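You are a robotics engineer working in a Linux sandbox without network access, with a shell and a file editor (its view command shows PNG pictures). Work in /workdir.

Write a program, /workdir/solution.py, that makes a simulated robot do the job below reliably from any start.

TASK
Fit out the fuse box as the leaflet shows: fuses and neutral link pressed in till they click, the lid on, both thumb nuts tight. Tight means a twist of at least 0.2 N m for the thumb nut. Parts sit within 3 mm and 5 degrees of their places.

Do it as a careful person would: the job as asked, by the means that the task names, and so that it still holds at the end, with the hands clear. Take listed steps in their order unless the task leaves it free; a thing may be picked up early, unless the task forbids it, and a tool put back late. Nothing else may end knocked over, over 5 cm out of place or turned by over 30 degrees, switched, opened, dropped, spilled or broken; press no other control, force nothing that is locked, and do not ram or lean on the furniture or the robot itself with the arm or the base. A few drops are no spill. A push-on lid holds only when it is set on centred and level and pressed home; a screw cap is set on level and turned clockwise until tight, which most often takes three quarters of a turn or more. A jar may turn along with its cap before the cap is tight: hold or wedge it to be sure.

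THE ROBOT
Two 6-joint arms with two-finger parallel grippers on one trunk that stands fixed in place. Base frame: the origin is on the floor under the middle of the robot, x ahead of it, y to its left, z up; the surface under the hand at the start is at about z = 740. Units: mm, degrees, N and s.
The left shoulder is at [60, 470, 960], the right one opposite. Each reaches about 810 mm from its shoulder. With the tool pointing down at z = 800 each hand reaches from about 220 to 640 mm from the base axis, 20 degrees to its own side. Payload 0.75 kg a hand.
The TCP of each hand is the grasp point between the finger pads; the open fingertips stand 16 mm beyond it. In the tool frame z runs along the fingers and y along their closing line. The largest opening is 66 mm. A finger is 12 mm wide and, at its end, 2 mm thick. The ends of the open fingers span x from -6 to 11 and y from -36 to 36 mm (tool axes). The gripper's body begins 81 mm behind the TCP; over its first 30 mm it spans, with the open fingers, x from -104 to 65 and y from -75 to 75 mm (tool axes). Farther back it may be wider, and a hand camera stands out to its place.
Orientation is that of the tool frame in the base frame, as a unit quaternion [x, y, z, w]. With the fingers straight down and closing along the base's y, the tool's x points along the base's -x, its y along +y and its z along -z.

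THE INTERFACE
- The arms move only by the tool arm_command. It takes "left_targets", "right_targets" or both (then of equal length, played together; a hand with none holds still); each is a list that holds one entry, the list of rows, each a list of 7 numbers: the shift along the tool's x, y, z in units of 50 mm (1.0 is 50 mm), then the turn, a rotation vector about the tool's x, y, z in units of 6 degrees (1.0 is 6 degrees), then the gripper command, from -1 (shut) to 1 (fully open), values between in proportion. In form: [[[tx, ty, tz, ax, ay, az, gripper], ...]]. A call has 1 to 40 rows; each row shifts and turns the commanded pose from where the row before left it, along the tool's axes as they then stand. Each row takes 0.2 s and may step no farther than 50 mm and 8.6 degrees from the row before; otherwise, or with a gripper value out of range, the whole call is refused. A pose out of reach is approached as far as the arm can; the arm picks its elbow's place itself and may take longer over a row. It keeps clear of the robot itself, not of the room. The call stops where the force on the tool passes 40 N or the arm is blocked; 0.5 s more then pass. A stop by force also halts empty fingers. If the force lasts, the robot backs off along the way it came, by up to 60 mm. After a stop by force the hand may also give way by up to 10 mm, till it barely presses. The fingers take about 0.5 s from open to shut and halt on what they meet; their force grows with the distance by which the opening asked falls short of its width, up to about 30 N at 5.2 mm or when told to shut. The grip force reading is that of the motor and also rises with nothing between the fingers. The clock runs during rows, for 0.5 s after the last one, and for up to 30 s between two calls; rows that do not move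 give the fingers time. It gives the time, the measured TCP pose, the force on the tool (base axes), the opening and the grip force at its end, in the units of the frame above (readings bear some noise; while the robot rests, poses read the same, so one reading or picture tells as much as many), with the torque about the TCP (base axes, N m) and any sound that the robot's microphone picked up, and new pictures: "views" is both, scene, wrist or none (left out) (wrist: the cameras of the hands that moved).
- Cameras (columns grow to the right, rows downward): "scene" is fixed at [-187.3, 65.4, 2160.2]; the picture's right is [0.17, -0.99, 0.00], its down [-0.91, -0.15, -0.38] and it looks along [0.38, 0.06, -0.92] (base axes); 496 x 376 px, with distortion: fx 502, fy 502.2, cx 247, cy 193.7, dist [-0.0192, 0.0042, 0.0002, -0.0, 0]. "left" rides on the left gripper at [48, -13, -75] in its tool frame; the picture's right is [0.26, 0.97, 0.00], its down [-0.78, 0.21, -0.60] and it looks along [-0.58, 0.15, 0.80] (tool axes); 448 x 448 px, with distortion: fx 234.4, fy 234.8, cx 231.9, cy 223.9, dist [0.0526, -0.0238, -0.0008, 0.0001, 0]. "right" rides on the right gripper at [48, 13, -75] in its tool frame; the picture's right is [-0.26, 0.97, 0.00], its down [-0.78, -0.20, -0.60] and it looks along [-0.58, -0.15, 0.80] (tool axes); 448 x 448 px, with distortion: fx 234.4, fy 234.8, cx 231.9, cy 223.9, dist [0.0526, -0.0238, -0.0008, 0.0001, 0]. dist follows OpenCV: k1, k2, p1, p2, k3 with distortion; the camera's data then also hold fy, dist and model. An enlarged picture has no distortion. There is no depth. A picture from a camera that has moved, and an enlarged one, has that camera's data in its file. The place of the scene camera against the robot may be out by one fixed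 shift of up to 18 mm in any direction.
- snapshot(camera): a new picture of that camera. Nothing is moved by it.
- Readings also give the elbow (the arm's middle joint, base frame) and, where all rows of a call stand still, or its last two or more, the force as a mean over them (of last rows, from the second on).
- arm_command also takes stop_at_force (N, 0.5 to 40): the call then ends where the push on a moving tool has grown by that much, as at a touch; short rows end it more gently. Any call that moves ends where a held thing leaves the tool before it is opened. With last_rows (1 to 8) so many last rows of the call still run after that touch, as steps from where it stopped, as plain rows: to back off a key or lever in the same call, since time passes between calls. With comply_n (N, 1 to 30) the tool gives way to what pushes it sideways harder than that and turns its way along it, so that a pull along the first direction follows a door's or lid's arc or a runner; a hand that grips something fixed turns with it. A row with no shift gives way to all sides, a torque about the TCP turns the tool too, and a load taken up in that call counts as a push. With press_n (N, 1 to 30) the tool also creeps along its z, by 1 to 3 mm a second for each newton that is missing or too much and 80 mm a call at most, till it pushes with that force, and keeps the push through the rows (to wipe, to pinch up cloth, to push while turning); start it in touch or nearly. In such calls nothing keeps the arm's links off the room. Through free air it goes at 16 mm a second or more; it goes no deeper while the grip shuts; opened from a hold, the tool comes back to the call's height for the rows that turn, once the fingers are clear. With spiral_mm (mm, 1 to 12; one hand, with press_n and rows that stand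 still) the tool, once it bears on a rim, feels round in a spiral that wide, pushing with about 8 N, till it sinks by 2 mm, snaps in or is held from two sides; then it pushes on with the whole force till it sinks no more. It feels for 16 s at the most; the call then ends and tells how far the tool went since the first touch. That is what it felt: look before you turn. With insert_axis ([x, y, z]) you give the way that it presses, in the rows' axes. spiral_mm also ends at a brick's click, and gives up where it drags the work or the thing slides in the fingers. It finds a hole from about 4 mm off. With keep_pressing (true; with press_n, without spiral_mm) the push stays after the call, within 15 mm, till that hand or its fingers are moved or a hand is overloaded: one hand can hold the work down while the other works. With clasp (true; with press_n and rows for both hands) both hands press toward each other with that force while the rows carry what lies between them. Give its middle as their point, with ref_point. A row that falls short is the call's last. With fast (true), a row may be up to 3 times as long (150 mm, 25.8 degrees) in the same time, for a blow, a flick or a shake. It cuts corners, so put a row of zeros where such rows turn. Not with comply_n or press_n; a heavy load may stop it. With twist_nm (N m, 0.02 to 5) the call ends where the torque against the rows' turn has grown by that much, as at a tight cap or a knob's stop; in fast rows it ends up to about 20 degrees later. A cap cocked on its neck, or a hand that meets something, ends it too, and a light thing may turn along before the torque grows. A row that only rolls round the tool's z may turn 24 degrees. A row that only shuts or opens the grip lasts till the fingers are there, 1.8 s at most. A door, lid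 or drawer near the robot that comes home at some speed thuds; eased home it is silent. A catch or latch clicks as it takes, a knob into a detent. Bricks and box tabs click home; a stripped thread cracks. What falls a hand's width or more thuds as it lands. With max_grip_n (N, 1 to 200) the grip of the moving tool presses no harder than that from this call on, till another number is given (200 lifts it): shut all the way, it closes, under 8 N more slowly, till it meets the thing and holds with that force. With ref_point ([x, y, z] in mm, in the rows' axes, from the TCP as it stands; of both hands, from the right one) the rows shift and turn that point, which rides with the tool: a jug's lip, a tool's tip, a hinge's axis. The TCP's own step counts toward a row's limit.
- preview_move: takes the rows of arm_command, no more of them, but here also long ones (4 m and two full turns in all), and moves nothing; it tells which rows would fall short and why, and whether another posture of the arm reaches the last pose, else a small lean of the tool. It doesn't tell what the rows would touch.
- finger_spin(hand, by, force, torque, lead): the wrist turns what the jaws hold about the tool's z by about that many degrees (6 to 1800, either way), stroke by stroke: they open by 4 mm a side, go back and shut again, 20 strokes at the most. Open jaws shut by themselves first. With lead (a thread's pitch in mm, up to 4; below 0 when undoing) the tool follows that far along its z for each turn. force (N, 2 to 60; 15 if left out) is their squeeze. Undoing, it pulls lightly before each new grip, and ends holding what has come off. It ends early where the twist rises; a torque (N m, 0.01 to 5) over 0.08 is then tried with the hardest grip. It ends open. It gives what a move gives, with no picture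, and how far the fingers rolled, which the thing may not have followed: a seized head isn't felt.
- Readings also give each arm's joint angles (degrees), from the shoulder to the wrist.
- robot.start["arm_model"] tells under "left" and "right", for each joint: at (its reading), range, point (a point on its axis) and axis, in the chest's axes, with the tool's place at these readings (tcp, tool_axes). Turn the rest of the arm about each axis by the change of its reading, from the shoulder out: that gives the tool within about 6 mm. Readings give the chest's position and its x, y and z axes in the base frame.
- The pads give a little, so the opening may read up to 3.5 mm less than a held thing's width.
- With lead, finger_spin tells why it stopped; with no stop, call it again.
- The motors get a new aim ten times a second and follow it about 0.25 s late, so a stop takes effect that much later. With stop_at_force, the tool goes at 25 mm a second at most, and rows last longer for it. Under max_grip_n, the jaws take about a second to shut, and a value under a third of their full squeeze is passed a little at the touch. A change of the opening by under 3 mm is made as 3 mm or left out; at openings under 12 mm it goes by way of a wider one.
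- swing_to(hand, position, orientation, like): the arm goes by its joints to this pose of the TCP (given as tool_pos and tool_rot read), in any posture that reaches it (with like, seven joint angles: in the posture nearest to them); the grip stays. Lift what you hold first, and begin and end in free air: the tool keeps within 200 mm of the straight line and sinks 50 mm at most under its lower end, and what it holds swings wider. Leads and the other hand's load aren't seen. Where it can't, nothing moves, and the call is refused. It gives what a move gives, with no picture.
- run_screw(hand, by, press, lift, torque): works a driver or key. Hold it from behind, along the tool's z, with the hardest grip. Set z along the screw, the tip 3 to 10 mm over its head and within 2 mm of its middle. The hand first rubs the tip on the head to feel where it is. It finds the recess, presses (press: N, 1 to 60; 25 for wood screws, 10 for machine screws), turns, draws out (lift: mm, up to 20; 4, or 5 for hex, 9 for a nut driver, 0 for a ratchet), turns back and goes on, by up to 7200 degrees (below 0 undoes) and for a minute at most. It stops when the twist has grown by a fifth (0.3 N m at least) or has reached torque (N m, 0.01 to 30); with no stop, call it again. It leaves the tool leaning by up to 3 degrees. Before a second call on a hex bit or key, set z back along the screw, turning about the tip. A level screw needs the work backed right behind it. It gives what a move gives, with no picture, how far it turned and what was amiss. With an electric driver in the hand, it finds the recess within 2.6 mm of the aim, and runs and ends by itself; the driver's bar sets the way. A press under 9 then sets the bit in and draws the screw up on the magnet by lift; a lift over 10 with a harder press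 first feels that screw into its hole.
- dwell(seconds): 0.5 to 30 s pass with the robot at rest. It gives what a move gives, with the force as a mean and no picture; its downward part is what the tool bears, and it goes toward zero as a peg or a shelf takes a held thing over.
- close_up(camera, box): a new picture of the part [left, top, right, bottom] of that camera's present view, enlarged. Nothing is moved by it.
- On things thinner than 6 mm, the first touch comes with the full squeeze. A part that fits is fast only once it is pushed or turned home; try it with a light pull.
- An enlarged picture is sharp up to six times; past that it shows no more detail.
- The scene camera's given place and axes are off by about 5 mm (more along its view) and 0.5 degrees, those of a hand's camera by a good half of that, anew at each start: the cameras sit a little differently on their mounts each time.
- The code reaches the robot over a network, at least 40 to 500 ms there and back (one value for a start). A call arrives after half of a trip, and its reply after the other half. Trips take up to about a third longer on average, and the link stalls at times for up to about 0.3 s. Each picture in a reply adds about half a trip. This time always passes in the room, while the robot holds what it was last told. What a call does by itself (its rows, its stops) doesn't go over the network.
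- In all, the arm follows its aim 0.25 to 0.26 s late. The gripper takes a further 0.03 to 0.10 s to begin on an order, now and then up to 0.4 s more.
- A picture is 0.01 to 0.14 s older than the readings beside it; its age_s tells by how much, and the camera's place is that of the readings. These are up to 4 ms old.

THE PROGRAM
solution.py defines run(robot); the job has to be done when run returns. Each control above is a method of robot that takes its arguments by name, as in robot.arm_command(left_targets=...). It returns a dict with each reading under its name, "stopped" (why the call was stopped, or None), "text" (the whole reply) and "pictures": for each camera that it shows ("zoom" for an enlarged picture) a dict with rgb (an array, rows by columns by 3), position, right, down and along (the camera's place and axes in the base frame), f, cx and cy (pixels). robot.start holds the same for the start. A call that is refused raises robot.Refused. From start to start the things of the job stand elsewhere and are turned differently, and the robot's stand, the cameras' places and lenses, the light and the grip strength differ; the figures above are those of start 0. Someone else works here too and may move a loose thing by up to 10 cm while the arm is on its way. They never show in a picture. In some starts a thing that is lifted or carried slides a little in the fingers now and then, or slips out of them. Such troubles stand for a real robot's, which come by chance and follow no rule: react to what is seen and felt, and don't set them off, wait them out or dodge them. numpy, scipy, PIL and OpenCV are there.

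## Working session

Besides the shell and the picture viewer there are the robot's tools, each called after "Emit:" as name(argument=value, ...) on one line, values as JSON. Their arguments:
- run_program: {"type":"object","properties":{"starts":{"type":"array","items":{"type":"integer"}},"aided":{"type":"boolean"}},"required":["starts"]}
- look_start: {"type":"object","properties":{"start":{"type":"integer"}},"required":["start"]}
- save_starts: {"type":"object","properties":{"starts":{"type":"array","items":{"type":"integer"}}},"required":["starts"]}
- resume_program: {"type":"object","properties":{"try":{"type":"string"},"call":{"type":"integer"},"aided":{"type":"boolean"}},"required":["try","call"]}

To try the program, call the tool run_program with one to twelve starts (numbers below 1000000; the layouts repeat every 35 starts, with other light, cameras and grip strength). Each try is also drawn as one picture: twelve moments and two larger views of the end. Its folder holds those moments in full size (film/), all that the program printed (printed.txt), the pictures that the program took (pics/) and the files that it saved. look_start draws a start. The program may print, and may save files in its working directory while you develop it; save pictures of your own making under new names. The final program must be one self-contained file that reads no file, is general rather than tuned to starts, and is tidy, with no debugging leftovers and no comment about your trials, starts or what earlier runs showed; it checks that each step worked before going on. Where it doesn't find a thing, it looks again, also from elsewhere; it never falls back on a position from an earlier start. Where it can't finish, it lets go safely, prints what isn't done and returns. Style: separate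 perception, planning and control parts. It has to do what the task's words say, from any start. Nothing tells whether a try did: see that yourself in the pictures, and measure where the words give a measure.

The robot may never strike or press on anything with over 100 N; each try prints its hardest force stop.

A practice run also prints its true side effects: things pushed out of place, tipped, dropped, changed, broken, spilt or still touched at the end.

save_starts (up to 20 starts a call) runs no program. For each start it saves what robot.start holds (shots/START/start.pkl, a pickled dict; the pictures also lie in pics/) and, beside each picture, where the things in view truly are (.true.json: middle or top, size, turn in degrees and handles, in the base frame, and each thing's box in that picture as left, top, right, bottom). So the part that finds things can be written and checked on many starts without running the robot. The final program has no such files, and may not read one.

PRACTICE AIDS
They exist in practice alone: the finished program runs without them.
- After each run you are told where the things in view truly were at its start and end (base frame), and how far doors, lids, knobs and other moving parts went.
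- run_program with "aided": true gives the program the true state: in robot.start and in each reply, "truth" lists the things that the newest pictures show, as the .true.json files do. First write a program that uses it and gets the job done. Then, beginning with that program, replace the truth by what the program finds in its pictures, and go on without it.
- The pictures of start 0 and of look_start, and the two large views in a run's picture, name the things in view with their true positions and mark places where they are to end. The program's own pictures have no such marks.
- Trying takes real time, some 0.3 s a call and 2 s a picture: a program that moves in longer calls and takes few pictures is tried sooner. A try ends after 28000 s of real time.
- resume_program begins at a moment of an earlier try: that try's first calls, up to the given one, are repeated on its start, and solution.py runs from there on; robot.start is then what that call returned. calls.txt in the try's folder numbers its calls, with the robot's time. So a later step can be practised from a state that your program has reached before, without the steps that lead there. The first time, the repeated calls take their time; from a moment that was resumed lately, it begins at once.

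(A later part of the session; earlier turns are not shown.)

```bash
cd /workdir; cat src/40_kinematics.py src/50_world.py
```

```text
# =====================================================================================
# Kinematics of one arm, as its motors read it. All functions take stacks of postures.
# =====================================================================================

REAL_JOINTS = [0, 1, 3, 4, 5, 6]


def about(axis, degrees):
    """Stack of rotations about the y (1) or z (2) axis."""
    c, s = np.cos(degrees * RAD), np.sin(degrees * RAD)
    R = np.zeros(np.shape(degrees) + (3, 3))
    i, j = (axis + 1) % 3, (axis + 2) % 3
    R[..., axis, axis], R[..., i, i], R[..., j, j], R[..., j, i], R[..., i, j] = 1, c, c, s, -s
    return R


class Kinematics:
    def __init__(self, start, side):
        model = start["arm_model"][side]
        points = np.array(model["point"])
        self.range = np.array(model["range"])[REAL_JOINTS]
        self.sense = np.sign(model["axis"][0][2])
        self.shoulder = points[1] + start["chest position"]
        upper = points[3] - points[1]
        self.upper = np.linalg.norm(upper)
        self.crank = np.degrees(np.arctan2(60, 300))
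        self.fore = np.linalg.norm(points[5] - points[3])
        self.hand = np.linalg.norm(np.array(model["tcp"]) - points[5])

    def chain(self, q):
        """The elbow, the wrist, the tool's pose and the six joint axes."""
        q = np.asarray(q, float)
        base = about(2, self.sense * q[..., 0])
        fore = base @ about(1, q[..., 1] + q[..., 2])
        rolled = fore @ about(2, self.sense * q[..., 3])
        R = rolled @ about(1, q[..., 4]) @ about(2, self.sense * q[..., 5])
        elbow = self.shoulder + self.upper * (base @ about(1, q[..., 1] + self.crank))[..., 2]
        wrist = elbow + self.fore * fore[..., 2]
        T = np.zeros(q.shape[:-1] + (4, 4))
        T[..., :3, :3], T[..., :3, 3], T[..., 3, 3] = R, wrist + self.hand * R[..., 2], 1
        axes = np.stack([self.sense * base[..., 2], base[..., 1], base[..., 1],
                         self.sense * fore[..., 2], rolled[..., 1], self.sense * R[..., 2]], axis=-2)
        return elbow, wrist, T, axes

    def forward(self, q):
        return self.chain(q)[2]

    def jacobian(self, q):
        """The tool's nudge for a degree of each joint."""
        elbow, wrist, T, axes = self.chain(q)
        points = np.array([self.shoulder, self.shoulder, elbow, wrist, wrist, wrist])
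        return np.vstack([np.cross(axes, T[:3, 3] - points).T * RAD, axes.T])

    def weight(self, q):
        """Roughly the torque of the arm's own weight on each joint, in N m."""
        elbow, wrist, T, axes = self.chain(q)
        masses = ((0.3 * self.shoulder + 0.7 * elbow, 0.8, 1), ((elbow + wrist) / 2, 0.75, 2),
                  (apply(T, (-10, 0, -110)), 0.9, 5))
        points = np.array([self.shoulder, self.shoulder, elbow, wrist, wrist, wrist])
        return sum(np.cross(axes, place - points)[:, 2] * -0.00981 * mass * (np.arange(6) <= last)
                   for place, mass, last in masses)

    def inverse(self, T):
        """Joint angles with the elbow up and the wrist bent down; NaN where the pose is out of reach."""
        R = T[..., :3, :3]
        x, y, z = np.moveaxis(T[..., :3, 3] - self.hand * R[..., 2] - self.shoulder, -1, 0)
        distance = np.sqrt(x * x + y * y + z * z)
        with np.errstate(invalid="ignore"):
            bend = np.arccos((distance ** 2 - self.upper ** 2 - self.fore ** 2) / (2 * self.upper * self.fore))
        lean = (np.arctan2(np.hypot(x, y), z)
                - np.arctan2(self.fore * np.sin(bend), self.upper + self.fore * np.cos(bend))) / RAD
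        swing, slope = np.arctan2(y, x) / RAD, lean + bend / RAD
        W = np.swapaxes(about(2, swing) @ about(1, slope), -1, -2) @ R
        return np.stack([self.sense * swing, lean - self.crank, bend / RAD + self.crank,
                         self.sense * np.arctan2(W[..., 1, 2], W[..., 0, 2]) / RAD,
                         np.arccos(np.clip(W[..., 2, 2], -1, 1)) / RAD,
                         self.sense * np.arctan2(W[..., 2, 1], -W[..., 2, 0]) / RAD], axis=-1)


# =====================================================================================
# Perception, third layer: one Kalman filter over the poses of tools, cameras and things.
# =====================================================================================

class Belief:
    """The joint covariance of the nudges by which all frames may be wrong."""

    def __init__(self):
        self.covariance = np.zeros((0, 0))
        self.frames = []

    def admit(self, frame, covariance):
        first = len(self.covariance)
        self.covariance = block_diag(self.covariance, covariance)
        self.frames.append(frame)
        return slice(first, len(self.covariance))

    def rewrite(self, rows, slopes, noise):
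        """Replaces some of the errors by a linear function of all of them, plus fresh noise."""
        cross = slopes @ self.covariance
        self.covariance[rows], self.covariance[:, rows] = cross, cross.T
        self.covariance[rows, rows] = cross @ slopes.T + noise

    def learn(self, slopes, information, pull):
        """Takes in a measurement, in information form, of the nudge that slopes describes."""
        cross = self.covariance @ slopes.T
        gain = cross @ np.linalg.inv(np.eye(6) + information @ slopes @ cross)
        narrowed = self.covariance - gain @ information @ cross.T
        self.covariance = (narrowed + narrowed.T) / 2
        for frame in self.frames:
            frame.correct(gain[frame.rows] @ pull)


class Frame:
    """A pose on a parent frame; without a parent it is given in the base frame."""

    def __init__(self, belief, local, covariance, parent=None):
        self.belief, self.local, self.parent = belief, local, parent
        self.rows = belief.admit(self, covariance)

    @property
    def pose(self):
        return self.local if self.parent is None else self.parent.pose @ self.local

    def slopes(self):
        """The nudge of the pose, in base axes, for each error in the belief."""
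        J = np.zeros((6, len(self.belief.covariance)))
        if self.parent is None:
            J[:, self.rows] = np.eye(6)
            return J
        R = self.parent.pose[:3, :3]
        J[:, self.rows] = reframe(R)
        return J + lever(R @ self.local[:3, 3]) @ self.parent.slopes()

    def seen_from(self, other):
        """The pose in another frame, and its slopes."""
        if other is None:
            return self.pose, self.slopes()
        A, B = other.pose, self.pose
        return inv(A) @ B, reframe(A[:3, :3].T) @ (self.slopes() - lever(B[:3, 3] - A[:3, 3]) @ other.slopes())

    def correct(self, change):
        self.local = nudge(self.local, change)

    def ride(self, parent):
        """Changes the parent and keeps the pose."""
        self.local, slopes = self.seen_from(parent)
        self.parent = parent
        self.belief.rewrite(self.rows, slopes, 0)

    def put(self, parent, local, covariance):
        """Forgets what was known and starts afresh."""
        self.parent, self.local = parent, local
        self.belief.rewrite(self.rows, np.zeros((6, len(self.belief.covariance))), covariance)

    def doubt(self, covariance):
        self.belief.covariance[self.rows, self.rows] += covariance


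class Tool(Frame):
    """Where a hand truly is: the motors' readings with an offset for each joint, and a small remainder
    that changes from place to place."""

    REMAINDER = spread(1.0, 0.25)

    def __init__(self, belief, kinematics, posture):
        self.kinematics, self.posture, self.known_at = kinematics, posture, kinematics.forward(posture)
        self.offsets, self.remainder = np.zeros(6), np.zeros(6)
        super().__init__(belief, None, block_diag(spread(0.6, 0.9, 1.2, 1.5, 2.5, 1.5), self.REMAINDER))

    @property
    def pose(self):
        return nudge(self.kinematics.forward(self.posture + self.offsets), self.remainder)

    def slopes(self):
        J = np.zeros((6, len(self.belief.covariance)))
        J[:, self.rows] = np.c_[self.kinematics.jacobian(self.posture + self.offsets), np.eye(6)]
        return J

    def correct(self, change):
        self.offsets, self.remainder = self.offsets + change[:6], self.remainder + change[6:]

    def doubt(self, covariance):
        super().doubt(block_diag(np.zeros((6, 6)), covariance))

    def read(self, posture):
        """Takes a new reading; the farther the hand has gone, the less is known of the remainder."""
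        self.posture, T = posture, self.kinematics.forward(posture)
        distance = np.linalg.norm(between(self.known_at, T) * (1, 1, 1, 3, 3, 3))
        if distance > 10:
            kept = np.exp(-(distance / 130) ** 2)
            rows = slice(self.rows.start + 6, self.rows.stop)
            self.belief.rewrite(rows, kept * np.eye(len(self.belief.covariance))[rows], (1 - kept ** 2) * self.REMAINDER)
            self.remainder, self.known_at = kept * self.remainder, T

    def reading_for(self, T):
        """The posture that the motors have to read for the hand to be truly at T."""
        return self.kinematics.inverse(nudge(T, -self.remainder)) - self.offsets


class Thing(Frame):
    def __init__(self, belief, kind):
        super().__init__(belief, np.eye(4), np.zeros((6, 6)))
        self.kind, self.shape = kind, kind.shape
        self.known, self.seat = False, None

    def rest(self):
        """Takes in that the thing lies on the table."""
        information = np.diag(np.square([0, 0, 1 / 0.3, 1 / 0.15, 1 / 0.15, 0]))
        self.belief.learn(self.slopes(), information, information @ between(self.pose, self.kind.settled(self.pose)))
        self.local = self.kind.settled(self.local)


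SEARCH_ORDER = ([LEAFLET], [RACK], [BOX], [GREEN_COVER], [YELLOW_COVER], [LID], [LINK], [NUT] * 2, [FUSE] * 3,
                [WIDE_GROMMET, NARROW_GROMMET, NARROW_GROMMET])
SEEN, SURE, FEW_POINTS, SURPRISE = 0.4, 0.6, 25, 20.0


class World:
    def __init__(self):
        self.belief = Belief()
        self.groups = [[Thing(self.belief, kind) for kind in kinds] for kinds in SEARCH_ORDER]
        self.things = sum(self.groups, []) + [Thing(self.belief, PARTITION) for _ in RACK_SLOTS]
        self.box, self.rack = self.all(BOX)[0], self.all(RACK)[0]
        self.overhead = Frame(self.belief, np.eye(4), np.zeros((6, 6)))
        self.table = None

    def all(self, kind):
        return [thing for thing in self.things if thing.kind is kind]

    def bodies(self, but=()):
        return [(thing.shape, thing.pose) for thing in self.things if thing.known and thing not in but]

    def match(self, view, camera, frame, shape, others, leeway=np.zeros((6, 6))):
        """Looks for a frame's shape in a picture. leeway is a covariance by which it may have moved."""
        guess, slopes = frame.seen_from(camera)
        own = slopes[:, frame.rows][:, :6]
        covariance = 2.5 * slopes @ self.belief.covariance @ slopes.T + own @ leeway @ own.T + spread(0.7, 0.5)
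        into = inv(camera.pose)
        return search(view, shape, guess, covariance, [(other, into @ T) for other, T in others])

    def accept(self, view, camera, frame, shape, fit, allow=None):
        """Lets the filter learn from a fit, which can be no truer than the shape that was fitted. If the fit
        is a surprise, allow is called first, to widen the doubt that can explain it."""
        middle = apply(fit.pose, shape.centre)
        distance, ray = np.linalg.norm(middle), unit(middle)
        flaw = 0.25 / shape.radius
        floor = spread(0.15 + 0.4 * distance / view.f, flaw / RAD)
        floor[:3, :3] += np.outer(ray, ray) * (flaw * distance) ** 2
        arm = lever(fit.pose[:3, 3] - middle)
        soften = np.linalg.inv(np.eye(6) + fit.information @ arm @ floor @ arm.T)
        guess, slopes = frame.seen_from(camera)
        information = soften @ fit.information
        pull = information @ between(guess, fit.pose) + soften @ fit.pull
        expected = information + information @ slopes @ self.belief.covariance @ slopes.T @ information
        if allow and pull @ np.linalg.solve(expected + 1e-6 * np.eye(6), pull) > SURPRISE:
            allow()
        self.belief.learn(slopes, information, pull)

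    def locate(self, view, camera, thing, hands=(), leeway=None):
        """The best fit of a thing in a picture. With a leeway it is also sought where it may have shifted to."""
        others = self.bodies(but=[thing]) + list(hands)
        fit = self.match(view, camera, thing, thing.shape, others)
        if leeway is not None and fit.count >= FEW_POINTS and fit.support < SURE:
            moved = self.match(view, camera, thing, thing.shape, others, leeway)
            if moved.count >= FEW_POINTS and moved.merit > fit.merit + 0.06:
                return moved
        return fit

    def update(self, view, camera, thing, fit, leeway=None):
        """Learns from a fit of a thing. A surprise is put down to the leeway, or for the box to the arm."""
        def allow():
            if thing is not self.box:
                thing.doubt(spread(2, 2) if leeway is None else leeway)
            elif camera.parent:
                camera.parent.doubt(spread(2, 0.5))

        self.accept(view, camera, thing, thing.shape, fit, allow)

    def observe(self, view, camera, thing, hands=(), leeway=None):
        """Updates a thing from a picture. True if it was seen, False if it is missing, None if it is out of
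        sight. Without a leeway the thing is only a landmark, and is passed over unless it is clearly seen."""
        fit = self.locate(view, camera, thing, hands, leeway)
        if fit.count < FEW_POINTS:
            return None
        least = 0.75 * SEEN if thing is self.box else 1.3 * SEEN if leeway is None else SEEN
        if fit.support >= least:
            self.update(view, camera, thing, fit, leeway)
        return fit.support >= least

    def recognise(self, view, camera, thing, hands, fit):
        """Tells whether a loose thing lies otherwise than a fit says: the other way up, or, if the fit is
        doubtful, anywhere else in the picture."""
        others, into, kind = self.bodies(but=[thing]), inv(camera.pose), thing.kind
        rivals = [(kind.settled(camera.pose @ fit.pose @ flip), 0.02) for flip in kind.flips]
        if fit.support < SURE:
            rivals += [(T, 0.08) for T in Finder(top_view([view])).find([kind], others) if T is not None]
        best, most = None, 0.0
        for T, lead in rivals:
            rival = refine(view, thing.shape, into @ T, into @ T, spread(2, 2),
                           [(shape, into @ place) for shape, place in others + list(hands)])
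            if rival.count >= FEW_POINTS and rival.support > max(SEEN, fit.support + lead, most):
                best, most = rival.pose, rival.support
        if best is not None:
            self.spot(thing, camera, best)
        return best is not None

    def discover(self, top, camera):
        """Looks for the things that aren't known in a top view that was made from a camera's pictures."""
        finder = Finder(top)
        for group in self.groups:
            missing = [thing for thing in group if not thing.known]
            for thing, T in zip(missing, finder.find([t.kind for t in missing], self.bodies()) if missing else ()):
                if T is not None:
                    self.spot(thing, camera, inv(camera.pose) @ T)
        return finder

    def spot(self, thing, camera, local):
        """Takes in a thing that was found on the table, at a pose in the camera's frame."""
        ray = unit(local[:3, 3])
        covariance = spread(1.5, 3.0)
        covariance[:3, :3] += np.outer(ray, ray) * 200.0 ** 2
        thing.put(camera, local, covariance)
        thing.ride(None)
        thing.rest()
        thing.known = True
        if thing is self.rack:
            for partition, y in zip(self.all(PARTITION), RACK_SLOTS):
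                if not partition.known and partition.parent is None:
                    partition.put(thing, shift(0, y, 6), spread(1.5, 0.7, 0.3, 3, 0.3, 0.7))
                    partition.known = True
```

```bash
cd /workdir; cat src/55_planner.py
```

```text
# =====================================================================================
# Planning: which hand takes a thing by which grip, where it puts it, and by what path.
# =====================================================================================

SIDES = ("left", "right")
DOWN = np.diag([-1.0, 1.0, -1.0])
MARGINS = np.array([1, 3, 6, 10, 16])
FINGER_COSTS, BODY_COSTS = np.array([np.inf, 5, 1.5, 0.3, 0, 0]), np.array([np.inf, np.inf, 12, 3, 1, 0])
MOVE_COST = 8.0


class Gripper:
    """The room that a gripper takes, in the tool's frame."""

    SECTIONS = ((16, -3, 10, 0, 2), (-25, -15, 18, 3, 18.5), (-52, -25, 30, 6, 26), (-81, -25, 30, 7, 26))
    BODY = [block((39, 58), 23, (-84, -65), FINGER), block((-48, 65), 75, (-150, -81), FINGER),
            block((-25, 30), 75, (-84, -71), FINGER),
            Solid([(x, y, z) for x, z in ((-40, -81), (-100, -92), (-118, -105), (-118, -145), (-40, -150))
                   for y in (-36, 36)], FINGER), block(50, 50, (-245, -150), FINGER)]

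    def __init__(self):
        finger = self.fingers(0)
        self.finger = np.vstack([finger[0].skin(5), finger[1].skin(11), finger[2].skin(15)])
        body = np.vstack([solid.skin(22 if solid.points[:, 2].min() < -100 else 13) for solid in self.BODY])
        self.body = body[np.min([solid.distance(body) for solid in self.BODY], axis=0) > -1]

    def fingers(self, gap):
        return [Solid([(x, s * (gap / 2 + y), z) for z, x0, x1, y0, y1 in pair for x in (x0, x1) for y in (y0, y1)], FINGER)
                for s in (1, -1) for pair in zip(self.SECTIONS, self.SECTIONS[1:])]

    def finger_points(self, gap):
        one = self.finger + (0, gap / 2, 0)
        return np.vstack([one, one * (1, -1, 1)])

    def points(self, gap):
        return np.vstack([self.finger_points(gap), self.body])

    def solids(self, gap):
        return self.fingers(gap) + self.BODY


GRIPPER = Gripper()


class Terrain:
    """The heights over the table of (solids, pose) pairs, widened by each of the margins."""

    CORNER, SIZE = np.array([-200.0, -1000.0]), np.array([1200, 2000])

    def __init__(self, bodies):
        self.heights = np.zeros(self.SIZE, np.int16)
        for solids, T in bodies:
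            for solid in solids:
                self.draw(solid, shift(*-self.CORNER, -TABLE_Z) @ T)
        layers = [self.heights]
        for more in np.diff(MARGINS, prepend=0):
            layers.append(cv2.dilate(layers[-1], disc(more)) + np.int16(more))
        self.layers = np.stack(layers[1:], axis=-1).reshape(-1, len(MARGINS))

    def draw(self, solid, T):
        corners = apply(T, solid.points)
        cells = np.clip(corners[:, :2].round().astype(np.int32), 0, self.SIZE - 1).astype(np.int32)
        low, high = cells.min(axis=0), cells.max(axis=0) + 1
        mask = cv2.fillConvexPoly(np.zeros(high - low, np.uint8), cv2.convexHull((cells - low)[:, ::-1].copy()), 1)
        x, y = np.ogrid[low[0]:high[0], low[1]:high[1]]
        top = np.full(mask.shape, corners[:, 2].max())
        for a, b, c, d in solid.planes @ inv(T):
            if c > 0.3:
                top = np.minimum(top, -(a * x + b * y + d) / c)
        window = self.heights[low[0]:high[0], low[1]:high[1]]
        window[:] = np.maximum(window, np.round(top) * mask)

    def level(self, poses, points):
        """For each pose, how many of the margins all of its points keep."""
        poses = np.reshape(shift(*-self.CORNER, -TABLE_Z) @ poses, (-1, 4, 4)).astype(np.float32)
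        points, levels = np.c_[points, np.ones(len(points))].T.astype(np.float32), [np.zeros(0, int)]
        for first in range(0, len(poses), 500):
            x, y, z = (poses[first:first + 500, k] @ points for k in range(3))
            cells = (np.clip(x + 0.5, 0, self.SIZE[0] - 1).astype(np.int32) * self.SIZE[1]
                     + np.clip(y + 0.5, 0, self.SIZE[1] - 1).astype(np.int32))
            levels.append((self.layers[cells] <= z[..., None]).all(axis=1).sum(axis=1))
        return np.concatenate(levels)

    def room(self, outline):
        """How far each cell is from the table's outline and from anything that stands on it."""
        table = cv2.fillConvexPoly(np.zeros(self.SIZE, np.uint8), (outline - self.CORNER)[:, ::-1].astype(np.int32), 1)
        return cv2.distanceTransform(table * (self.heights == 0), cv2.DIST_L2, 5)


def strain(q):
    """The cost of postures: it grows toward the ends of the joints' ranges and is infinite close to them."""
    values = np.stack([q[..., 1], -q[..., 1], -q[..., 2], q[..., 2], np.abs(q[..., 3]), -q[..., 4], q[..., 4],
                       np.abs(q[..., 5])], axis=-1)
    easy, hard, limit = np.array([(50, 64, 66.5), (70, 95, 95), (-62, -33, -30), (150, 168, 168), (70, 150, 150),
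                                  (-32, -14, -12), (105, 120, 120), (125, 163, 163)]).T
    share = np.maximum((values - easy) / (hard - easy), 0)
    return np.where(np.all(values <= limit, axis=-1), 4 * np.square(share).sum(axis=-1), np.inf)


class Move:
    """A hand carries a thing by a grip to a target pose: its seat, a place on the table, or one in the air,
    where the other hand takes it over by the grip onward."""

    def __init__(self, cost, side, grip, target, final=False, onward=None):
        self.cost, self.side, self.grip, self.target, self.final, self.onward = cost, side, grip, target, final, onward


class Planner:
    def __init__(self, world, arms):
        self.world, self.arms = world, arms
        self.stands = [([block((-200, 118), 480, (-220, -115), FINGER), lathe(0, 0, ((-115, 100), (60, 100)), FINGER)],
                        pose(arm.shoulder)) for arm in arms.values()]

    def terrain(self, but=(), more=()):
        return Terrain([(shape.solids, T) for shape, T in self.world.bodies(but)] + self.stands + list(more))

    def tool_costs(self, side, tools, gaps, terrain, rise=40.0):
        """The cost of standing at tool poses, and of rising from them, with the fingers open by gaps."""
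        arm = self.arms[side]
        costs = strain(arm.inverse(tools))
        costs[~np.isfinite(arm.inverse(shift(z=rise) @ tools)[:, 2])] = np.inf
        alive = np.isfinite(costs)
        costs[alive] += BODY_COSTS[terrain.level(tools[alive], GRIPPER.body)]
        for gap in np.unique(gaps):
            alive = np.isfinite(costs) & (gaps == gap)
            costs[alive] += FINGER_COSTS[terrain.level(tools[alive], GRIPPER.finger_points(gap))]
        return costs

    def hold_costs(self, side, poses, grips, terrain, fitting=False):
        """The cost of holding a thing at each pose (rows) by each grip (columns)."""
        tools = np.asarray(poses)[:, None] @ np.array([grip.pose for grip in grips])
        lean = np.degrees(np.arccos(np.clip(-tools[..., 2, 2], -1, 1)))
        own = np.array([grip.cost if grip.fits or not fitting else np.inf for grip in grips])
        costs = np.where((np.abs(tools[..., 2, 1]) < 0.2) & (lean < 63), own + (1 + fitting) * (lean / 33) ** 2, np.inf)
        gaps = np.array([grip.to_leave if fitting else grip.to_take for grip in grips])
        alive = np.isfinite(costs)
        costs[alive] += self.tool_costs(side, tools[alive], np.broadcast_to(gaps, alive.shape)[alive], terrain)
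        return costs

    def fit_costs(self, side, seat, goals, grips, terrain):
        """Like hold_costs, for leading a thing into a seat by the better of its two ways in."""
        costs = self.hold_costs(side, goals, grips, terrain, True)
        if not seat.half:
            return costs
        slanted = [self.hold_costs(side, np.array(goals) @ seat.way_in(end, 0)[4], grips, terrain, True) for end in SIGNS]
        return (costs + np.minimum(*slanted)) / 2

    def approaches(self, side, thing, grips, terrain):
        """The cost of picking a thing up by each grip, and the tool's pose for it in the thing's frame.
        A small thing on the table may be approached askew, as the closing fingers square it up."""
        middle = apply(thing.pose, thing.shape.centre)
        skews = np.array((0, -14, 14) if thing.parent is None and thing.shape.radius < 60 else (0,))
        poses = np.array([shift(*middle) @ turn(z=skew) @ shift(*-middle) @ thing.pose for skew in skews])
        costs = self.hold_costs(side, poses, grips, terrain) + 0.4 * np.abs(skews)[:, None]
        return costs.min(axis=0), inv(thing.pose) @ poses[costs.argmin(axis=0)] @ np.array([grip.pose for grip in grips])

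    def spare_places(self, kind, terrain, count=24):
        """Poses on free parts of the table, as near as may be to where both hands reach, and their costs."""
        spots = np.array(list(itertools.product(range(220, 620, 10), range(-400, 640, 10))))
        room = terrain.room(self.world.table)
        lies = [turn(z=yaw) @ pose(-apply(rest, kind.shape.centre) * (1, 1, 0)) @ rest
                for rest, headings in kind.rests if headings for yaw in range(0, 360, 30)]
        spare = []
        for lie in lies:
            cells = (spots - terrain.CORNER)[:, None] + 5 * np.unique(np.round(apply(lie, kind.hull)[:, :2] / 5), axis=0)
            spare.append(room[tuple(cells.astype(int).transpose(2, 0, 1))].min(axis=1))
        costs = np.where(np.array(spare) > 15, 35 / np.maximum(spare, 1), np.inf)
        order = costs.min(axis=0) + np.abs(spots[:, 1]) / 100 + np.abs(spots[:, 0] - 300) / 150
        poses, pose_costs = [], []
        for _ in range(count):
            best = np.argmin(order)
            if np.isfinite(order[best]):
                order[np.linalg.norm(spots - spots[best], axis=1) < 42] = np.inf
                for k in np.flatnonzero(np.isfinite(costs[:, best])):
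                    poses.append(shift(*spots[best], TABLE_Z) @ lies[k])
                    pose_costs.append(costs[k, best])
        return np.reshape(poses, (-1, 4, 4)), np.array(pose_costs)

    def resting_place(self, side, thing, grip):
        """A pose on the table at which a held thing can be left."""
        terrain = self.terrain([thing])
        places, costs = self.spare_places(thing.kind, terrain)
        costs = costs + self.hold_costs(side, places, [grip], terrain)[:, 0]
        if not np.isfinite(costs).any():
            raise Trouble(f"there is no place to put the {thing.kind.name} down")
        return places[costs.argmin()]

    def next_move(self, thing, seat, terrain, held=None, later=None):
        """The first move of the cheapest way to bring a thing to its seat, or None. held is the (side, grip)
        by which it is held already; later is the terrain at the time of the last move, if that differs."""
        grips = thing.kind.grips
        goals = [self.world.box.pose @ seat.pose @ twin for twin in thing.kind.twins]

        def taking(ground):
            if held:
                return {side: np.array([0 if (side, grip) == held else np.inf for grip in grips]) for side in SIDES}
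            return {side: self.approaches(side, thing, grips, ground)[0] for side in SIDES}

        later = later or terrain
        fits = {side: self.fit_costs(side, seat, goals, grips, later) for side in SIDES}
        moves = self.cheapest(taking(later), fits, grips, goals, final=True)
        if not (moves and moves[0].cost < 2 * MOVE_COST):
            moves += (self.handover if thing.kind is PARTITION else self.relay)(thing.kind, taking(terrain), fits, later)
        return min(moves, key=lambda move: move.cost, default=None)

    @staticmethod
    def cheapest(takes, leaves, grips, targets, final=False):
        """The best move of each hand that has one, the cheapest first."""
        moves = []
        for side in SIDES:
            total = takes[side] + leaves[side] + MOVE_COST
            if total.size and np.isfinite(total.min()):
                target, grip = np.unravel_index(total.argmin(), total.shape)
                moves.append(Move(total.min(), side, grips[grip], targets[target], final))
        return sorted(moves, key=lambda move: move.cost)

    def relay(self, kind, takes, fits, terrain):
        """Moves to a place on the table from which the seat is reached in one or two more."""
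        places, place_costs = self.spare_places(kind, terrain)
        if not len(places):
            return []
        holds = {side: self.hold_costs(side, places, kind.grips, terrain) for side in SIDES}
        onward = {side: fits[side].min(axis=0) for side in SIDES}
        for _ in range(2):
            to_go = place_costs + MOVE_COST + np.min([(holds[side] + onward[side]).min(axis=1) for side in SIDES], axis=0)
            leaves = {side: holds[side] + to_go[:, None] for side in SIDES}
            onward = {side: np.minimum(onward[side], leaves[side].min(axis=0)) for side in SIDES}
        return self.cheapest(takes, leaves, kind.grips, places)

    def handover(self, kind, takes, fits, terrain):
        """Moves to a place in the air, where the other hand takes the thing over."""
        places = np.array([shift(x, y, TABLE_Z + 150) @ turn(z=yaw) @ turn(y=pitch) for x in (260, 330) for y in (-50, 0, 50)
                           for yaw in range(0, 360, 30) for pitch in (-20, -10, 0, 10, 20)])
        holds = {side: self.hold_costs(side, places, kind.grips, terrain) for side in SIDES}
        ways = np.array([grip.pose[:3, 2] for grip in kind.grips])
        moves = []
        for giver, taker in (SIDES, SIDES[::-1]):
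            ends = takes[giver][:, None] + fits[taker].min(axis=0) + np.where(ways @ ways.T < 0.35, 0, np.inf)
            pairs = np.argwhere(np.isfinite(ends))
            between_ends = holds[giver][:, pairs[:, 0]] + holds[taker][:, pairs[:, 1]]
            totals = ends[tuple(pairs.T)] + between_ends.min(axis=0) + 2 * MOVE_COST
            for k in np.argsort(totals)[:np.isfinite(totals).sum()]:
                first, second = (kind.grips[index] for index in pairs[k])
                if self.hands_apart(first, second):
                    moves.append(Move(totals[k], giver, first, places[between_ends[:, k].argmin()], onward=second))
                    break
        return moves

    @staticmethod
    def hands_apart(first, second):
        for one, other in ((first, second), (second, first)):
            T = inv(other.pose) @ one.pose
            body, fingers = apply(T, GRIPPER.body), apply(T, GRIPPER.finger_points(one.to_take))
            if any(solid.distance(body).min() < 18 for solid in GRIPPER.BODY):
                return False
            if any(solid.distance(fingers).min() < 9 for solid in GRIPPER.solids(other.to_take)):
                return False
        return True

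    def viewpoints(self, side, mount, point, distance, terrain, way=-EZ):
        """Tool poses from which the hand's camera, looking about a given way, has a point above the fingers in
        its picture; the best first."""
        away = unit((point - self.arms[side].shoulder) * (1, 1, 0))
        sight = unit(mount[:3, 2] + 0.8 * EZ)
        tools, costs = [], []
        for outward, yaw, raised in itertools.product((0, 20, 40, 60), range(0, 360, 30), (0, 15, 30)):
            R = rot(outward * np.cross(away, EZ)) @ rot(yaw * EZ) @ DOWN @ rot(raised * EY)
            tools.append(pose(point - R @ (mount[:3, 3] + distance * sight), R))
            costs.append((angle(R @ sight, way) / 20) ** 2 + (angle(R[:, 2], way) / 40) ** 2)
        tools = np.array(tools)
        costs = np.array(costs) + self.tool_costs(side, tools, np.full(len(tools), 66), terrain, 0)
        costs[terrain.level(tools, GRIPPER.points(66)) < len(MARGINS)] = np.inf
        return tools[np.argsort(costs)[:np.isfinite(costs).sum()]]

    def raised(self, side, q, rise):
        """The posture with the tool higher by rise, and drawn toward the shoulder if need be."""
        arm = self.arms[side]
        T = arm.forward(q)
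        inward = unit((arm.shoulder - T[:3, 3]) * (1, 1, 0))
        for pull in range(0, 200, 10) if rise > 0 else ():
            higher = arm.inverse(pose(pull * inward + rise * EZ) @ T)
            if higher[2] > min(q[2], 35) and higher[4] > 8 and np.abs(higher - q)[[3, 5]].max() < 70:
                return np.clip(higher, arm.range[:, 0] + 5, arm.range[:, 1] - 5)
        return q

    def path(self, side, first, last, points, terrain):
        """Postures, a row apart, that lead points on the tool clear of the terrain."""
        arm = self.arms[side]
        lowest = [apply(arm.forward(q), points)[:, 2].min() - TABLE_Z for q in (first, last)]
        needed = terrain.level(arm.forward(np.array([first, last])), points).min()
        best = (-1, None)
        far = np.linalg.norm((arm.forward(first) - arm.forward(last))[:2, 3]) > 60
        for height in (0, 60, 100, 130, 170, 220, 300)[2 * int(far):]:
            corners = [first, self.raised(side, first, height - lowest[0]), self.raised(side, last, height - lowest[1]), last]
            fine = np.vstack([np.linspace(a, b, 2 + int(4 * np.abs(b - a).max())) for a, b in zip(corners, corners[1:])])
            tools = arm.forward(fine)
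            turns = Rotation.from_matrix(tools[:, :3, :3])
            rows = np.cumsum(np.r_[0, np.maximum(np.linalg.norm(np.diff(tools[:, :3, 3], axis=0), axis=1) / 36,
                                                 (turns[1:] * turns[:-1].inv()).magnitude() / RAD / 6.8)])
            level = terrain.level(tools[np.unique(np.searchsorted(rows, np.arange(0, rows[-1], 0.3)))], points).min(initial=needed)
            if level > best[0]:
                steps = np.r_[0.35, 0.7, np.ones(max(int(np.ceil(rows[-1])) - 2, 0)), 0.65, 0.3]
                marks = np.cumsum(steps) / steps.sum() * rows[-1]
                best = (level, np.array([np.interp(marks, rows, joint) for joint in fine.T]).T)
            if level >= needed:
                break
        return best[1]
```

```bash
cd /workdir; cat src/60_drive.py src/65_hand.py
```

```text
# =====================================================================================
# Control, first layer: one arm's motors. Postures here are the ones that the motors read.
# =====================================================================================

ROW_SHIFT, ROW_TURN, CALL_ROWS = 50.0, 6.0, 40
FULL_GAP, FULL_SQUEEZE = 66.0, 200.0


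def read_tool(reply, side):
    return pose(reply[side + "_tool_pos"], Rotation.from_quat(reply[side + "_tool_rot"]).as_matrix())


class Trouble(Exception):
    """A step didn't go as planned."""


class Drive:
    """Leads the joints through postures. A joint trails its command by an amount that depends on the way
    it turns; that lag is predicted, learnt from each free move and added to the command. The joints are
    springs, so a push is made by commanding them beyond where they are held."""

    DEGREES_PER_NM = np.array([0.67, 0.216, 0.25, 0.9, 0.6, 2.0])

    def __init__(self, robot, side):
        self.robot, self.side = robot, side
        self.kinematics = Kinematics(robot.start, side)
        self.command, self.jaws, self.push, self.burden = None, 1.0, np.zeros(3), 0.0
        self.learnt = np.zeros((2, 6))
        self.clicks = 0
        self.take(robot.start)

    def take(self, reply):
        self.reply = reply
        self.tool = read_tool(reply, self.side)
        self.posture = self.kinematics.inverse(self.tool)
        if not np.isfinite(self.posture).all():
            self.posture = np.array(reply[self.side + "_joint angles"])[REAL_JOINTS]
        self.gap = reply[self.side + "_finger_gap"]
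        self.twist = -self.tool[:3, 2] @ reply[self.side + "_torque"]
        self.clicks += any(sound in str(reply.get("heard")) for sound in ("snap", "click"))
        return reply

    def lag(self, q, way, push=np.zeros(3)):
        """Command less posture for joints that turn backward (-1), turn forward (1) or rest (0)."""
        weight = self.kinematics.weight(q)
        middle = np.array([0, -0.2, 0, 0, 0, 0]) - weight * (0, 0.11, 0.125, 0.6, 0, 0)
        half = np.array([0.17, 0.16, 0, 0.18, 0.22, 0.2]) + np.abs(weight) * (0, 0.09, 0.13, 0, 0, 0)
        give = self.DEGREES_PER_NM * ((push + self.burden * EZ) @ self.kinematics.jacobian(q)[:3]) / RAD / 1000
        return middle + give + self.learnt.mean(axis=0) + way * (half + (self.learnt[1] - self.learnt[0]) / 2)

    def anchor(self):
        """Makes the commanded pose known again, by asking for the pose that the hand has."""
        T = self.kinematics.forward(self.posture + self.lag(self.posture, 0))
        try:
            self.take(self.robot.swing_to(hand=self.side, position=T[:3, 3].tolist(),
                                          orientation=Rotation.from_matrix(T[:3, :3]).as_quat().tolist(),
                                          like=list(self.reply[self.side + "_joint angles"])))
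        except self.robot.Refused:
            T = self.tool
        self.command, self.push = T, np.zeros(3)

    def send(self, commands, **options):
        """Plays commanded poses, a row each, or more where they are far apart."""
        rows, last = [], self.command
        for T in commands:
            start, step = last, between(last, T)
            count = int(max(np.linalg.norm(step[:3]) / 48, np.linalg.norm(step[3:]) / 8.3)) + 1
            for k in range(count):
                before, last = last, nudge(start, step * (k + 1) / count)
                row = inv(before) @ last
                rows.append([*(row[:3, 3] / ROW_SHIFT).tolist(), *(rotvec(row[:3, :3]) / ROW_TURN).tolist(), self.jaws])
        self.command = None
        for first in range(0, len(rows), CALL_ROWS):
            reply = self.take(self.robot.arm_command(**{self.side + "_targets": [rows[first:first + CALL_ROWS]]}, **options))
            if reply["stopped"]:
                self.push = np.zeros(3)
                raise Trouble(reply["stopped"])
        self.command = last

    def follow(self, path, pushes=None):
        """Goes through the postures of a path and comes to rest at the last: in free air, or with a push
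        for each of them. A push that is left from before dies away."""
        if self.command is None:
            self.anchor()
        path, free = np.asarray(path), pushes is None and not self.push.any()
        if pushes is None:
            pushes = np.linspace(self.push, np.zeros(3), len(path) + 1)[1:]
        steps = np.diff(np.vstack([self.posture, path]), axis=0)
        moved = np.abs(steps).sum(axis=0) > 0.02
        ways = np.sign(steps) * moved
        aims = [q + self.lag(q, way, force) for q, way, force in zip(path, ways, pushes)]
        aims += [aims[-1], path[-1] + self.lag(path[-1], 0, pushes[-1])]
        self.push = pushes[-1]
        self.send(self.kinematics.forward(np.clip(aims, *(self.kinematics.range + (1, -1)).T)))
        missed = path[-1] - self.posture
        if free and np.abs(missed).max() > 2.2:
            self.command = None
            raise Trouble(f"the {self.side} arm was held up")
        if free and np.abs(missed).max() < 1.5:
            for edge, way in enumerate(SIGNS):
                self.learnt[edge] += np.clip(missed, -0.4, 0.4) * np.where(ways[-1] == way, 0.55, 0.25) * moved

    def roll(self, degrees, pace, **options):
        """Turns the last joint alone, by at most pace degrees a row. Tells whether it went all the way."""
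        if self.command is None:
            self.anchor()
        count, last = int(abs(degrees) / pace) + 1, self.command @ turn(z=degrees)
        rows, self.command = [[0, 0, 0, 0, 0, degrees / count / ROW_TURN, self.jaws]] * count, None
        if not self.take(self.robot.arm_command(**{self.side + "_targets": [rows]}, **options))["stopped"]:
            self.command = last
        return self.command is not None

    def set_jaws(self, gap, squeeze=FULL_SQUEEZE):
        """Opens or shuts the fingers with the arm at rest."""
        if self.command is None:
            self.anchor()
        self.jaws = float(np.clip(2 * gap / FULL_GAP - 1, -1, 1))
        self.send([self.command] * 2, max_grip_n=squeeze)


# =====================================================================================
# Control, second layer: a hand that goes to true poses and looks at things.
# =====================================================================================

ROLL_LIMIT = 160.0


class Hand:
    def __init__(self, robot, side, world):
        self.robot, self.side, self.world = robot, side, world
        self.drive = Drive(robot, side)
        self.tool = Tool(world.belief, self.drive.kinematics, self.drive.posture)
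        self.mount = inv(self.drive.tool) @ View(robot.start["pictures"][side]).pose
        self.camera = Frame(world.belief, self.mount, spread(2.5, 0.4), self.tool)
        self.load, self.grip, self.parked, self.watching = None, None, False, False

    @property
    def pose(self):
        return self.tool.pose

    def bulk(self):
        """Points of the gripper and its load, in the tool's frame."""
        points = GRIPPER.points(self.drive.gap)
        return points if self.load is None else np.vstack([points, apply(self.load.local, self.load.kind.hull)])

    def carry(self, thing, grip=None):
        self.load, self.grip = thing, grip or self.grip
        self.drive.burden = thing.kind.weight if thing else 0.0

    def reaches(self, poses):
        low, high = (self.drive.kinematics.range + (1.5, -1.5)).T
        postures = self.tool.reading_for(poses)
        return np.all((postures > low) & (postures < high), axis=-1) & (postures[..., 2] > 24)

    def follow(self, path, pushes=None):
        if not np.isfinite(path).all():
            raise Trouble("out of reach")
        self.parked = self.watching = False
        try:
            self.drive.follow(path, pushes)
        finally:
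            self.tool.read(self.drive.posture)

    def trace(self, poses, pushes=None):
        """Goes through poses, a row each. With pushes, which may be zero, it expects to be held back."""
        path = self.tool.reading_for(np.array(poses))
        if np.abs(np.diff(np.vstack([self.drive.posture, path]), axis=0)).max() > 25:
            raise Trouble("the wrist would flip")
        self.follow(path, pushes)

    def line(self, T, step=6.0, push=None, least=1):
        """Goes straight to a pose; a downward push grows on the way."""
        start = self.pose
        change = between(start, T)
        count = int(max(np.linalg.norm(change[:3]) / step, np.linalg.norm(change[3:]) / 4, least - 1)) + 1
        self.trace([nudge(start, change * (k + 1) / count) for k in range(count)],
                   None if push is None else np.linspace(self.drive.push, -push * EZ, count + 1)[1:])

    def settle(self, T, within, tries=3):
        """Goes to a pose in free air, again and again until it is there."""
        for _ in range(tries):
            miss = between(self.pose, T)
            if np.linalg.norm(miss * (1, 1, 0.4, 0.5, 0.5, 0.5)) < within:
                break
            self.line(T)

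    def above(self, T):
        return self.pose[2, 3] - T[2, 3]

    def lower(self, T, stride=18.0):
        """Goes down onto a pose in stages. Tells whether the way was free."""
        stages = max(1, int(round(self.above(T) / stride)))
        for left in np.linspace(self.above(T), 0, stages + 1)[1:]:
            self.line(shift(z=left) @ T, 5.0)
            if self.above(T) - left > 5:
                return False
        return True

    def ease(self):
        """Takes the push off and stays."""
        self.line(self.pose, push=0, least=3)

    def open(self, gap):
        if abs(self.drive.gap - gap) > 1.5 or self.drive.jaws < -0.99:
            self.drive.set_jaws(gap)
            self.tool.read(self.drive.posture)

    def shut(self, squeeze=FULL_SQUEEZE):
        self.drive.set_jaws(0, squeeze)
        self.tool.read(self.drive.posture)
        return self.drive.gap

    def holds(self):
        return self.drive.gap > max(self.grip.width - 6, 0.3)

    def roll(self, degrees, pace=23.0, **options):
        whole = self.drive.roll(degrees, pace, **options)
        self.tool.read(self.drive.posture)
        return whole

    def roll_room(self, T=None):
        """How far the hand can roll clockwise from a pose, or from where it is."""
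        posture = self.drive.posture if T is None else self.tool.reading_for(T)
        return ROLL_LIMIT - self.drive.kinematics.sense * posture[5]

    def picture(self):
        view = View(self.robot.snapshot(camera=self.side)["pictures"][self.side])
        view.pose = self.camera.pose
        view.hidden = silhouette(view, [(finger_shape(self.drive.gap), inv(self.camera.local))], 8)
        return view

    def fingers(self):
        return finger_shape(self.drive.gap), self.pose
```

```bash
cd /workdir; sed -n 1,260p src/70_job.py
```

```text
# =====================================================================================
# The job: the leaflet's steps, each done, checked and, if need be, done again.
# =====================================================================================

ON_TABLE, IN_HAND, IN_SEAT = spread(9, 9, 0.2, 0.2, 0.2, 12), spread(3, 0.4, 4, 1, 11, 0.8), spread(2, 2, 6, 3, 3, 2)
ROUND_NUT, TIGHT = pose((0, 0, 6.5 + TIP[2]), DOWN), 0.4


class Job:
    def __init__(self, robot):
        self.robot, self.world = robot, World()
        self.hands = {side: Hand(robot, side, self.world) for side in SIDES}
        self.planner = Planner(self.world, {side: hand.drive.kinematics for side, hand in self.hands.items()})
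        self.done, self.upset = [], False

    # ---- getting about

    def terrain(self, hand):
        """What a hand and its load have to keep clear of."""
        other = self.other(hand)
        return self.planner.terrain([hand.load], [] if other.parked else [(GRIPPER.solids(other.drive.gap), other.pose)])

    def travel(self, hand, T, terrain):
        last = hand.tool.reading_for(T) + hand.tool.offsets
        if not np.isfinite(last).all():
            raise Trouble("out of reach")
        path = self.planner.path(hand.side, hand.drive.posture + hand.tool.offsets, last, hand.bulk(), terrain)
        hand.follow(path - hand.tool.offsets)

    def clear_above(self, hand, T, terrain, pulls=(0,)):
        """The pose, raised until the hand and its load have room all round, and drawn toward the shoulder by
        the first of the pulls that brings it within reach."""
        inward = unit((hand.drive.kinematics.shoulder - T[:3, 3]) * (1, 1, 0))
        poses = np.array([[pose(pull * inward + rise * EZ) @ T for pull in pulls] for rise in range(0, 150, 5)])
        reached = hand.reaches(poses)
        poses = poses[np.arange(len(poses)), reached.argmax(axis=1)][reached.any(axis=1)]
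        if not len(poses):
            raise Trouble("out of reach")
        return poses[np.argmax(np.minimum(terrain.level(poses, hand.bulk()), 4))]

    def go_above(self, hand, T):
        terrain = self.terrain(hand)
        self.travel(hand, self.clear_above(hand, T, terrain, range(0, 70, 5)), terrain)

    def withdraw(self, hand):
        """Lifts the hand straight up until it has room."""
        hand.line(self.clear_above(hand, shift(z=20) @ hand.pose, self.planner.terrain([hand.load])), 8.0)

    def park(self, hand):
        """Takes a hand out to its side, clear of the other arm and of the scene camera's view."""
        if not hand.parked:
            sign = 1 if hand.side == "left" else -1
            arm = hand.drive.kinematics
            q = arm.inverse(pose((220, 760 * sign, 1100), rot(60 * sign * EZ) @ DOWN))
            q[5] = np.clip(hand.drive.posture[5], -90, 90)
            self.travel(hand, arm.forward(q), self.terrain(hand))
            hand.parked = True

    def other(self, hand):
        return self.hands[SIDES[hand.side == "left"]]

    # ---- looking

    def fingers(self):
        return [hand.fingers() for hand in self.hands.values() if not hand.parked]

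    def look(self, hand, thing, leeway):
        """Takes a picture and updates the box and a thing from it. Tells whether the thing was seen.
        If the other hand is watching, that has the first say."""
        watched = self.other(hand).watching and self.look(self.other(hand), thing, 2 * leeway)
        view = hand.picture()
        self.world.observe(view, hand.camera, self.world.box, self.fingers())
        return self.world.observe(view, hand.camera, thing, self.fingers(), None if watched else leeway) or watched

    def watch(self, hand, target):
        """Posts the other hand where it sees the face of a plate that the holding hand sees only edge on."""
        watcher, middle = self.other(hand), apply(target, hand.load.shape.centre) + 25 * EZ
        across = target[:3, 1] * np.sign(target[:3, 1] @ (middle - watcher.drive.kinematics.shoulder))
        terrain = self.terrain(watcher)
        for T in self.planner.viewpoints(watcher.side, watcher.mount, middle, 250, terrain, unit(across - 0.7 * EZ))[:1]:
            watcher.open(FULL_GAP)
            self.travel(watcher, T, terrain)
            watcher.watching = True

    def examine(self, hand, thing):
        """Has a close look at a thing that is to be picked up. Tells whether it lies as was thought."""
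        world, view, before = self.world, hand.picture(), thing.pose
        world.observe(view, hand.camera, world.box, self.fingers())
        fit = world.locate(view, hand.camera, thing, self.fingers(), ON_TABLE)
        if thing.parent is None and world.recognise(view, hand.camera, thing, self.fingers(), fit):
            return False
        if fit.count < FEW_POINTS or fit.support < SEEN:
            raise Trouble(f"the {thing.kind.name} isn't where it was")
        world.update(view, hand.camera, thing, fit, ON_TABLE)
        for other in world.things:
            gap = np.linalg.norm((other.pose - thing.pose)[:2, 3]) - other.shape.radius - thing.shape.radius
            if other.known and other is not thing and other.kind.grips and other.seat is None and gap < 15:
                world.observe(view, hand.camera, other, self.fingers())
        return np.linalg.norm(between(before, thing.pose)) < 14

    def overhead_view(self):
        """The table from above, joined from enlarged pictures of the scene camera."""
        whole = View(self.robot.snapshot(camera="scene")["pictures"]["scene"])
        points = np.array([(x, y, TABLE_Z) for x in range(200, 741, 20) for y in range(-470, 771, 20)])
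        pixels = whole.project(apply(inv(whole.pose), points))
        pixels, size = pixels[whole.shows(pixels, 0)], whole.size * whole.f / 1500
        views = [whole]
        for left in np.arange(pixels[:, 0].min(), pixels[:, 0].max(), size[0] - 3):
            rows = pixels[(pixels[:, 0] >= left) & (pixels[:, 0] < left + size[0]), 1]
            for upper in np.arange(rows.min(), rows.max(), size[1] - 3):
                corner = np.minimum((left, upper), whole.size - size)
                reply = self.robot.close_up(camera="scene", box=np.r_[corner, corner + size].astype(int).tolist())
                views.append(View(reply["pictures"]["zoom"]))
        return top_view(views)

    def survey(self):
        """Checks from above that the loose things are where they were, and finds those that aren't."""
        world = self.world
        for hand in self.hands.values():
            self.park(hand)
        top = self.overhead_view()
        if world.table is None:
            world.overhead.put(None, top.pose, spread(12, 0.5))
        top.pose = world.overhead.pose
        for thing in world.things:
            if thing.known and thing.parent is None and thing is not world.box:
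                thing.known = world.observe(top, world.overhead, thing, leeway=ON_TABLE) is not False
        finder = world.discover(top, world.overhead)
        if world.table is None:
            corners = top.rays(cv2.convexHull(cv2.findNonZero(finder.table))[:, 0]) * top.f
            world.table = apply(top.pose, corners)[:, :2].astype(np.float32)

    def calibrate(self, hand, thing, looks):
        """Ties a hand, its camera and the scene camera together by looking at a thing from several sides."""
        self.park(self.other(hand))
        terrain, rolls = self.planner.terrain(), []
        for T in self.planner.viewpoints(hand.side, hand.mount, apply(thing.pose, thing.shape.centre), 270, terrain):
            roll = hand.tool.reading_for(T)[5]
            if len(rolls) < looks and all(abs(roll - other) > 70 for other in rolls):
                rolls.append(roll)
                hand.open(FULL_GAP - 15 * len(rolls))
                self.travel(hand, T, terrain)
                view, fingers = hand.picture(), hand.fingers()
                fit = self.world.match(view, hand.camera, hand.tool, fingers[0], ())
                if fit.support > SEEN:
                    self.world.accept(view, hand.camera, hand.tool, fingers[0], fit)
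                self.world.observe(view, hand.camera, thing, [hand.fingers()])
                for near in self.world.things:
                    if near.known and near is not thing and near.kind is not LEAFLET:
                        self.world.observe(view, hand.camera, near, [hand.fingers()])

    # ---- handling

    def take(self, hand, thing, grip):
        """Picks a thing up. Returns with an empty hand if it doesn't lie as the plan supposed."""
        self.park(self.other(hand))
        approach = self.planner.approaches(hand.side, thing, [grip], self.planner.terrain([thing]))[1][0]
        hand.open(grip.to_take)
        self.go_above(hand, shift(z=25) @ thing.pose @ approach @ shift(z=-55))
        if not self.examine(hand, thing):
            return
        top = apply(thing.pose, thing.shape.points)[:, 2].max()
        rise = top + 9 - apply(thing.pose @ approach, TIP)[2]
        hand.line(shift(z=rise) @ thing.pose @ approach, 12.0)
        if not self.examine(hand, thing):
            return self.withdraw(hand)
        hand.settle(shift(z=rise) @ thing.pose @ approach, 2.0)
        if not hand.lower(thing.pose @ approach):
            raise Trouble(f"something is in the way of the fingers at the {thing.kind.name}")
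        hand.settle(thing.pose @ approach, 1.3, 2)
        self.grasp(hand, thing, grip)
        self.withdraw(hand)

    def grasp(self, hand, thing, grip):
        """Shuts the fingers on a thing, which they centre and square up."""
        offset = between(inv(grip.pose), inv(hand.pose) @ thing.pose)
        if not -5 < hand.shut() - grip.width < 2.5 or hand.drive.gap < 0.3:
            raise Trouble(f"the fingers didn't close on the {thing.kind.name}")
        thing.put(hand.tool, nudge(inv(grip.pose), offset * (1, 0, 1, 0, 1, 0)), spread(1.0, 0.6, 1.0, 1.5, 2.0, 1.2))
        hand.carry(thing, grip)

    def check_load(self, hand):
        """Looks at how the thing sits in the fingers now."""
        thing = hand.load
        if not hand.holds():
            raise Trouble(f"the {thing.kind.name} has left the fingers")
        pivot = lever(thing.local[:3, 3] - TIP + 6 * EZ)
        thing.doubt(pivot @ spread(0.3, 0.1, 0.3, 0.2, 0.6, 0.2) @ pivot.T)
        return self.look(hand, thing, pivot @ IN_HAND @ pivot.T)

    def release(self, hand, gap, parent):
        thing = hand.load
        thing.ride(parent)
        hand.carry(None)
        hand.open(gap)
        return thing

    def put_down(self, hand, target):
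        """Sets the held thing down on the table."""
        thing = hand.load
        self.go_above(hand, shift(z=30) @ target @ inv(thing.local))
        self.check_load(hand)
        T = target @ inv(thing.local)
        if not hand.lower(shift(z=6) @ T, 22.0):
            raise Trouble("the place on the table isn't free")
        hand.line(shift(z=-3.5) @ T, 2.5, 0)
        self.release(hand, hand.grip.to_take, None)
        thing.doubt(spread(1.5, 1.5, 3, 4, 4, 2))
        thing.rest()
        self.withdraw(hand)

    def hand_over(self, giver, move):
        """Passes the held thing to the other hand."""
        thing, taker, grip = giver.load, self.other(giver), move.onward
        self.travel(giver, move.target @ inv(thing.local), self.terrain(giver))
        self.check_load(giver)
        giver.settle(move.target @ inv(thing.local), 3.0)
        taker.open(grip.to_take + 6)
        self.travel(taker, thing.pose @ grip.pose @ shift(z=-75), self.terrain(taker))
        for back in (28, 0):
            if not self.look(taker, thing, IN_HAND):
                raise Trouble(f"the {thing.kind.name} can't be seen in the other hand")
            taker.line(thing.pose @ grip.pose @ shift(z=-back), 9.0)
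        taker.settle(thing.pose @ grip.pose, 1.2)
        self.grasp(taker, thing, grip)
        giver.carry(None)
        giver.open(20)
        giver.line(giver.pose @ shift(z=-70), 12.0)
        self.park(giver)

    def fit(self, hand, seat, target):
        """Brings the held thing into its seat."""
        thing, box = hand.load, self.world.box
        local = min((seat.pose @ twin for twin in thing.kind.twins),
                    key=lambda T: np.linalg.norm(between(box.pose @ T, target)[3:]))

        def goal(offset=np.eye(4)):
            """The tool's pose for the thing to be at an offset from its seat, by what is known now."""
            return box.pose @ local @ offset @ inv(thing.local)

        def miss():
            return inv(box.pose @ local) @ thing.pose

        if thing.kind is NUT:
            local = local @ turn(z=2 * ROLL_LIMIT - hand.roll_room(goal()))
            self.catch_thread(hand, seat, goal)
            self.release(hand, hand.grip.to_take, box)
        else:
            if thing.kind is PARTITION and not self.other(hand).watching:
                self.go_above(hand, goal(shift(z=seat.entry + 25)))
                self.watch(hand, target)
            clicks = hand.drive.clicks
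            self.enter(hand, seat, goal, miss)
            self.press(hand, seat, goal, miss, clicks)
            self.release(hand, hand.grip.to_leave, box)
            thing.doubt(spread(0.7, 1.0))
            self.withdraw(hand)
            seen = self.look(hand, thing, IN_SEAT)
```

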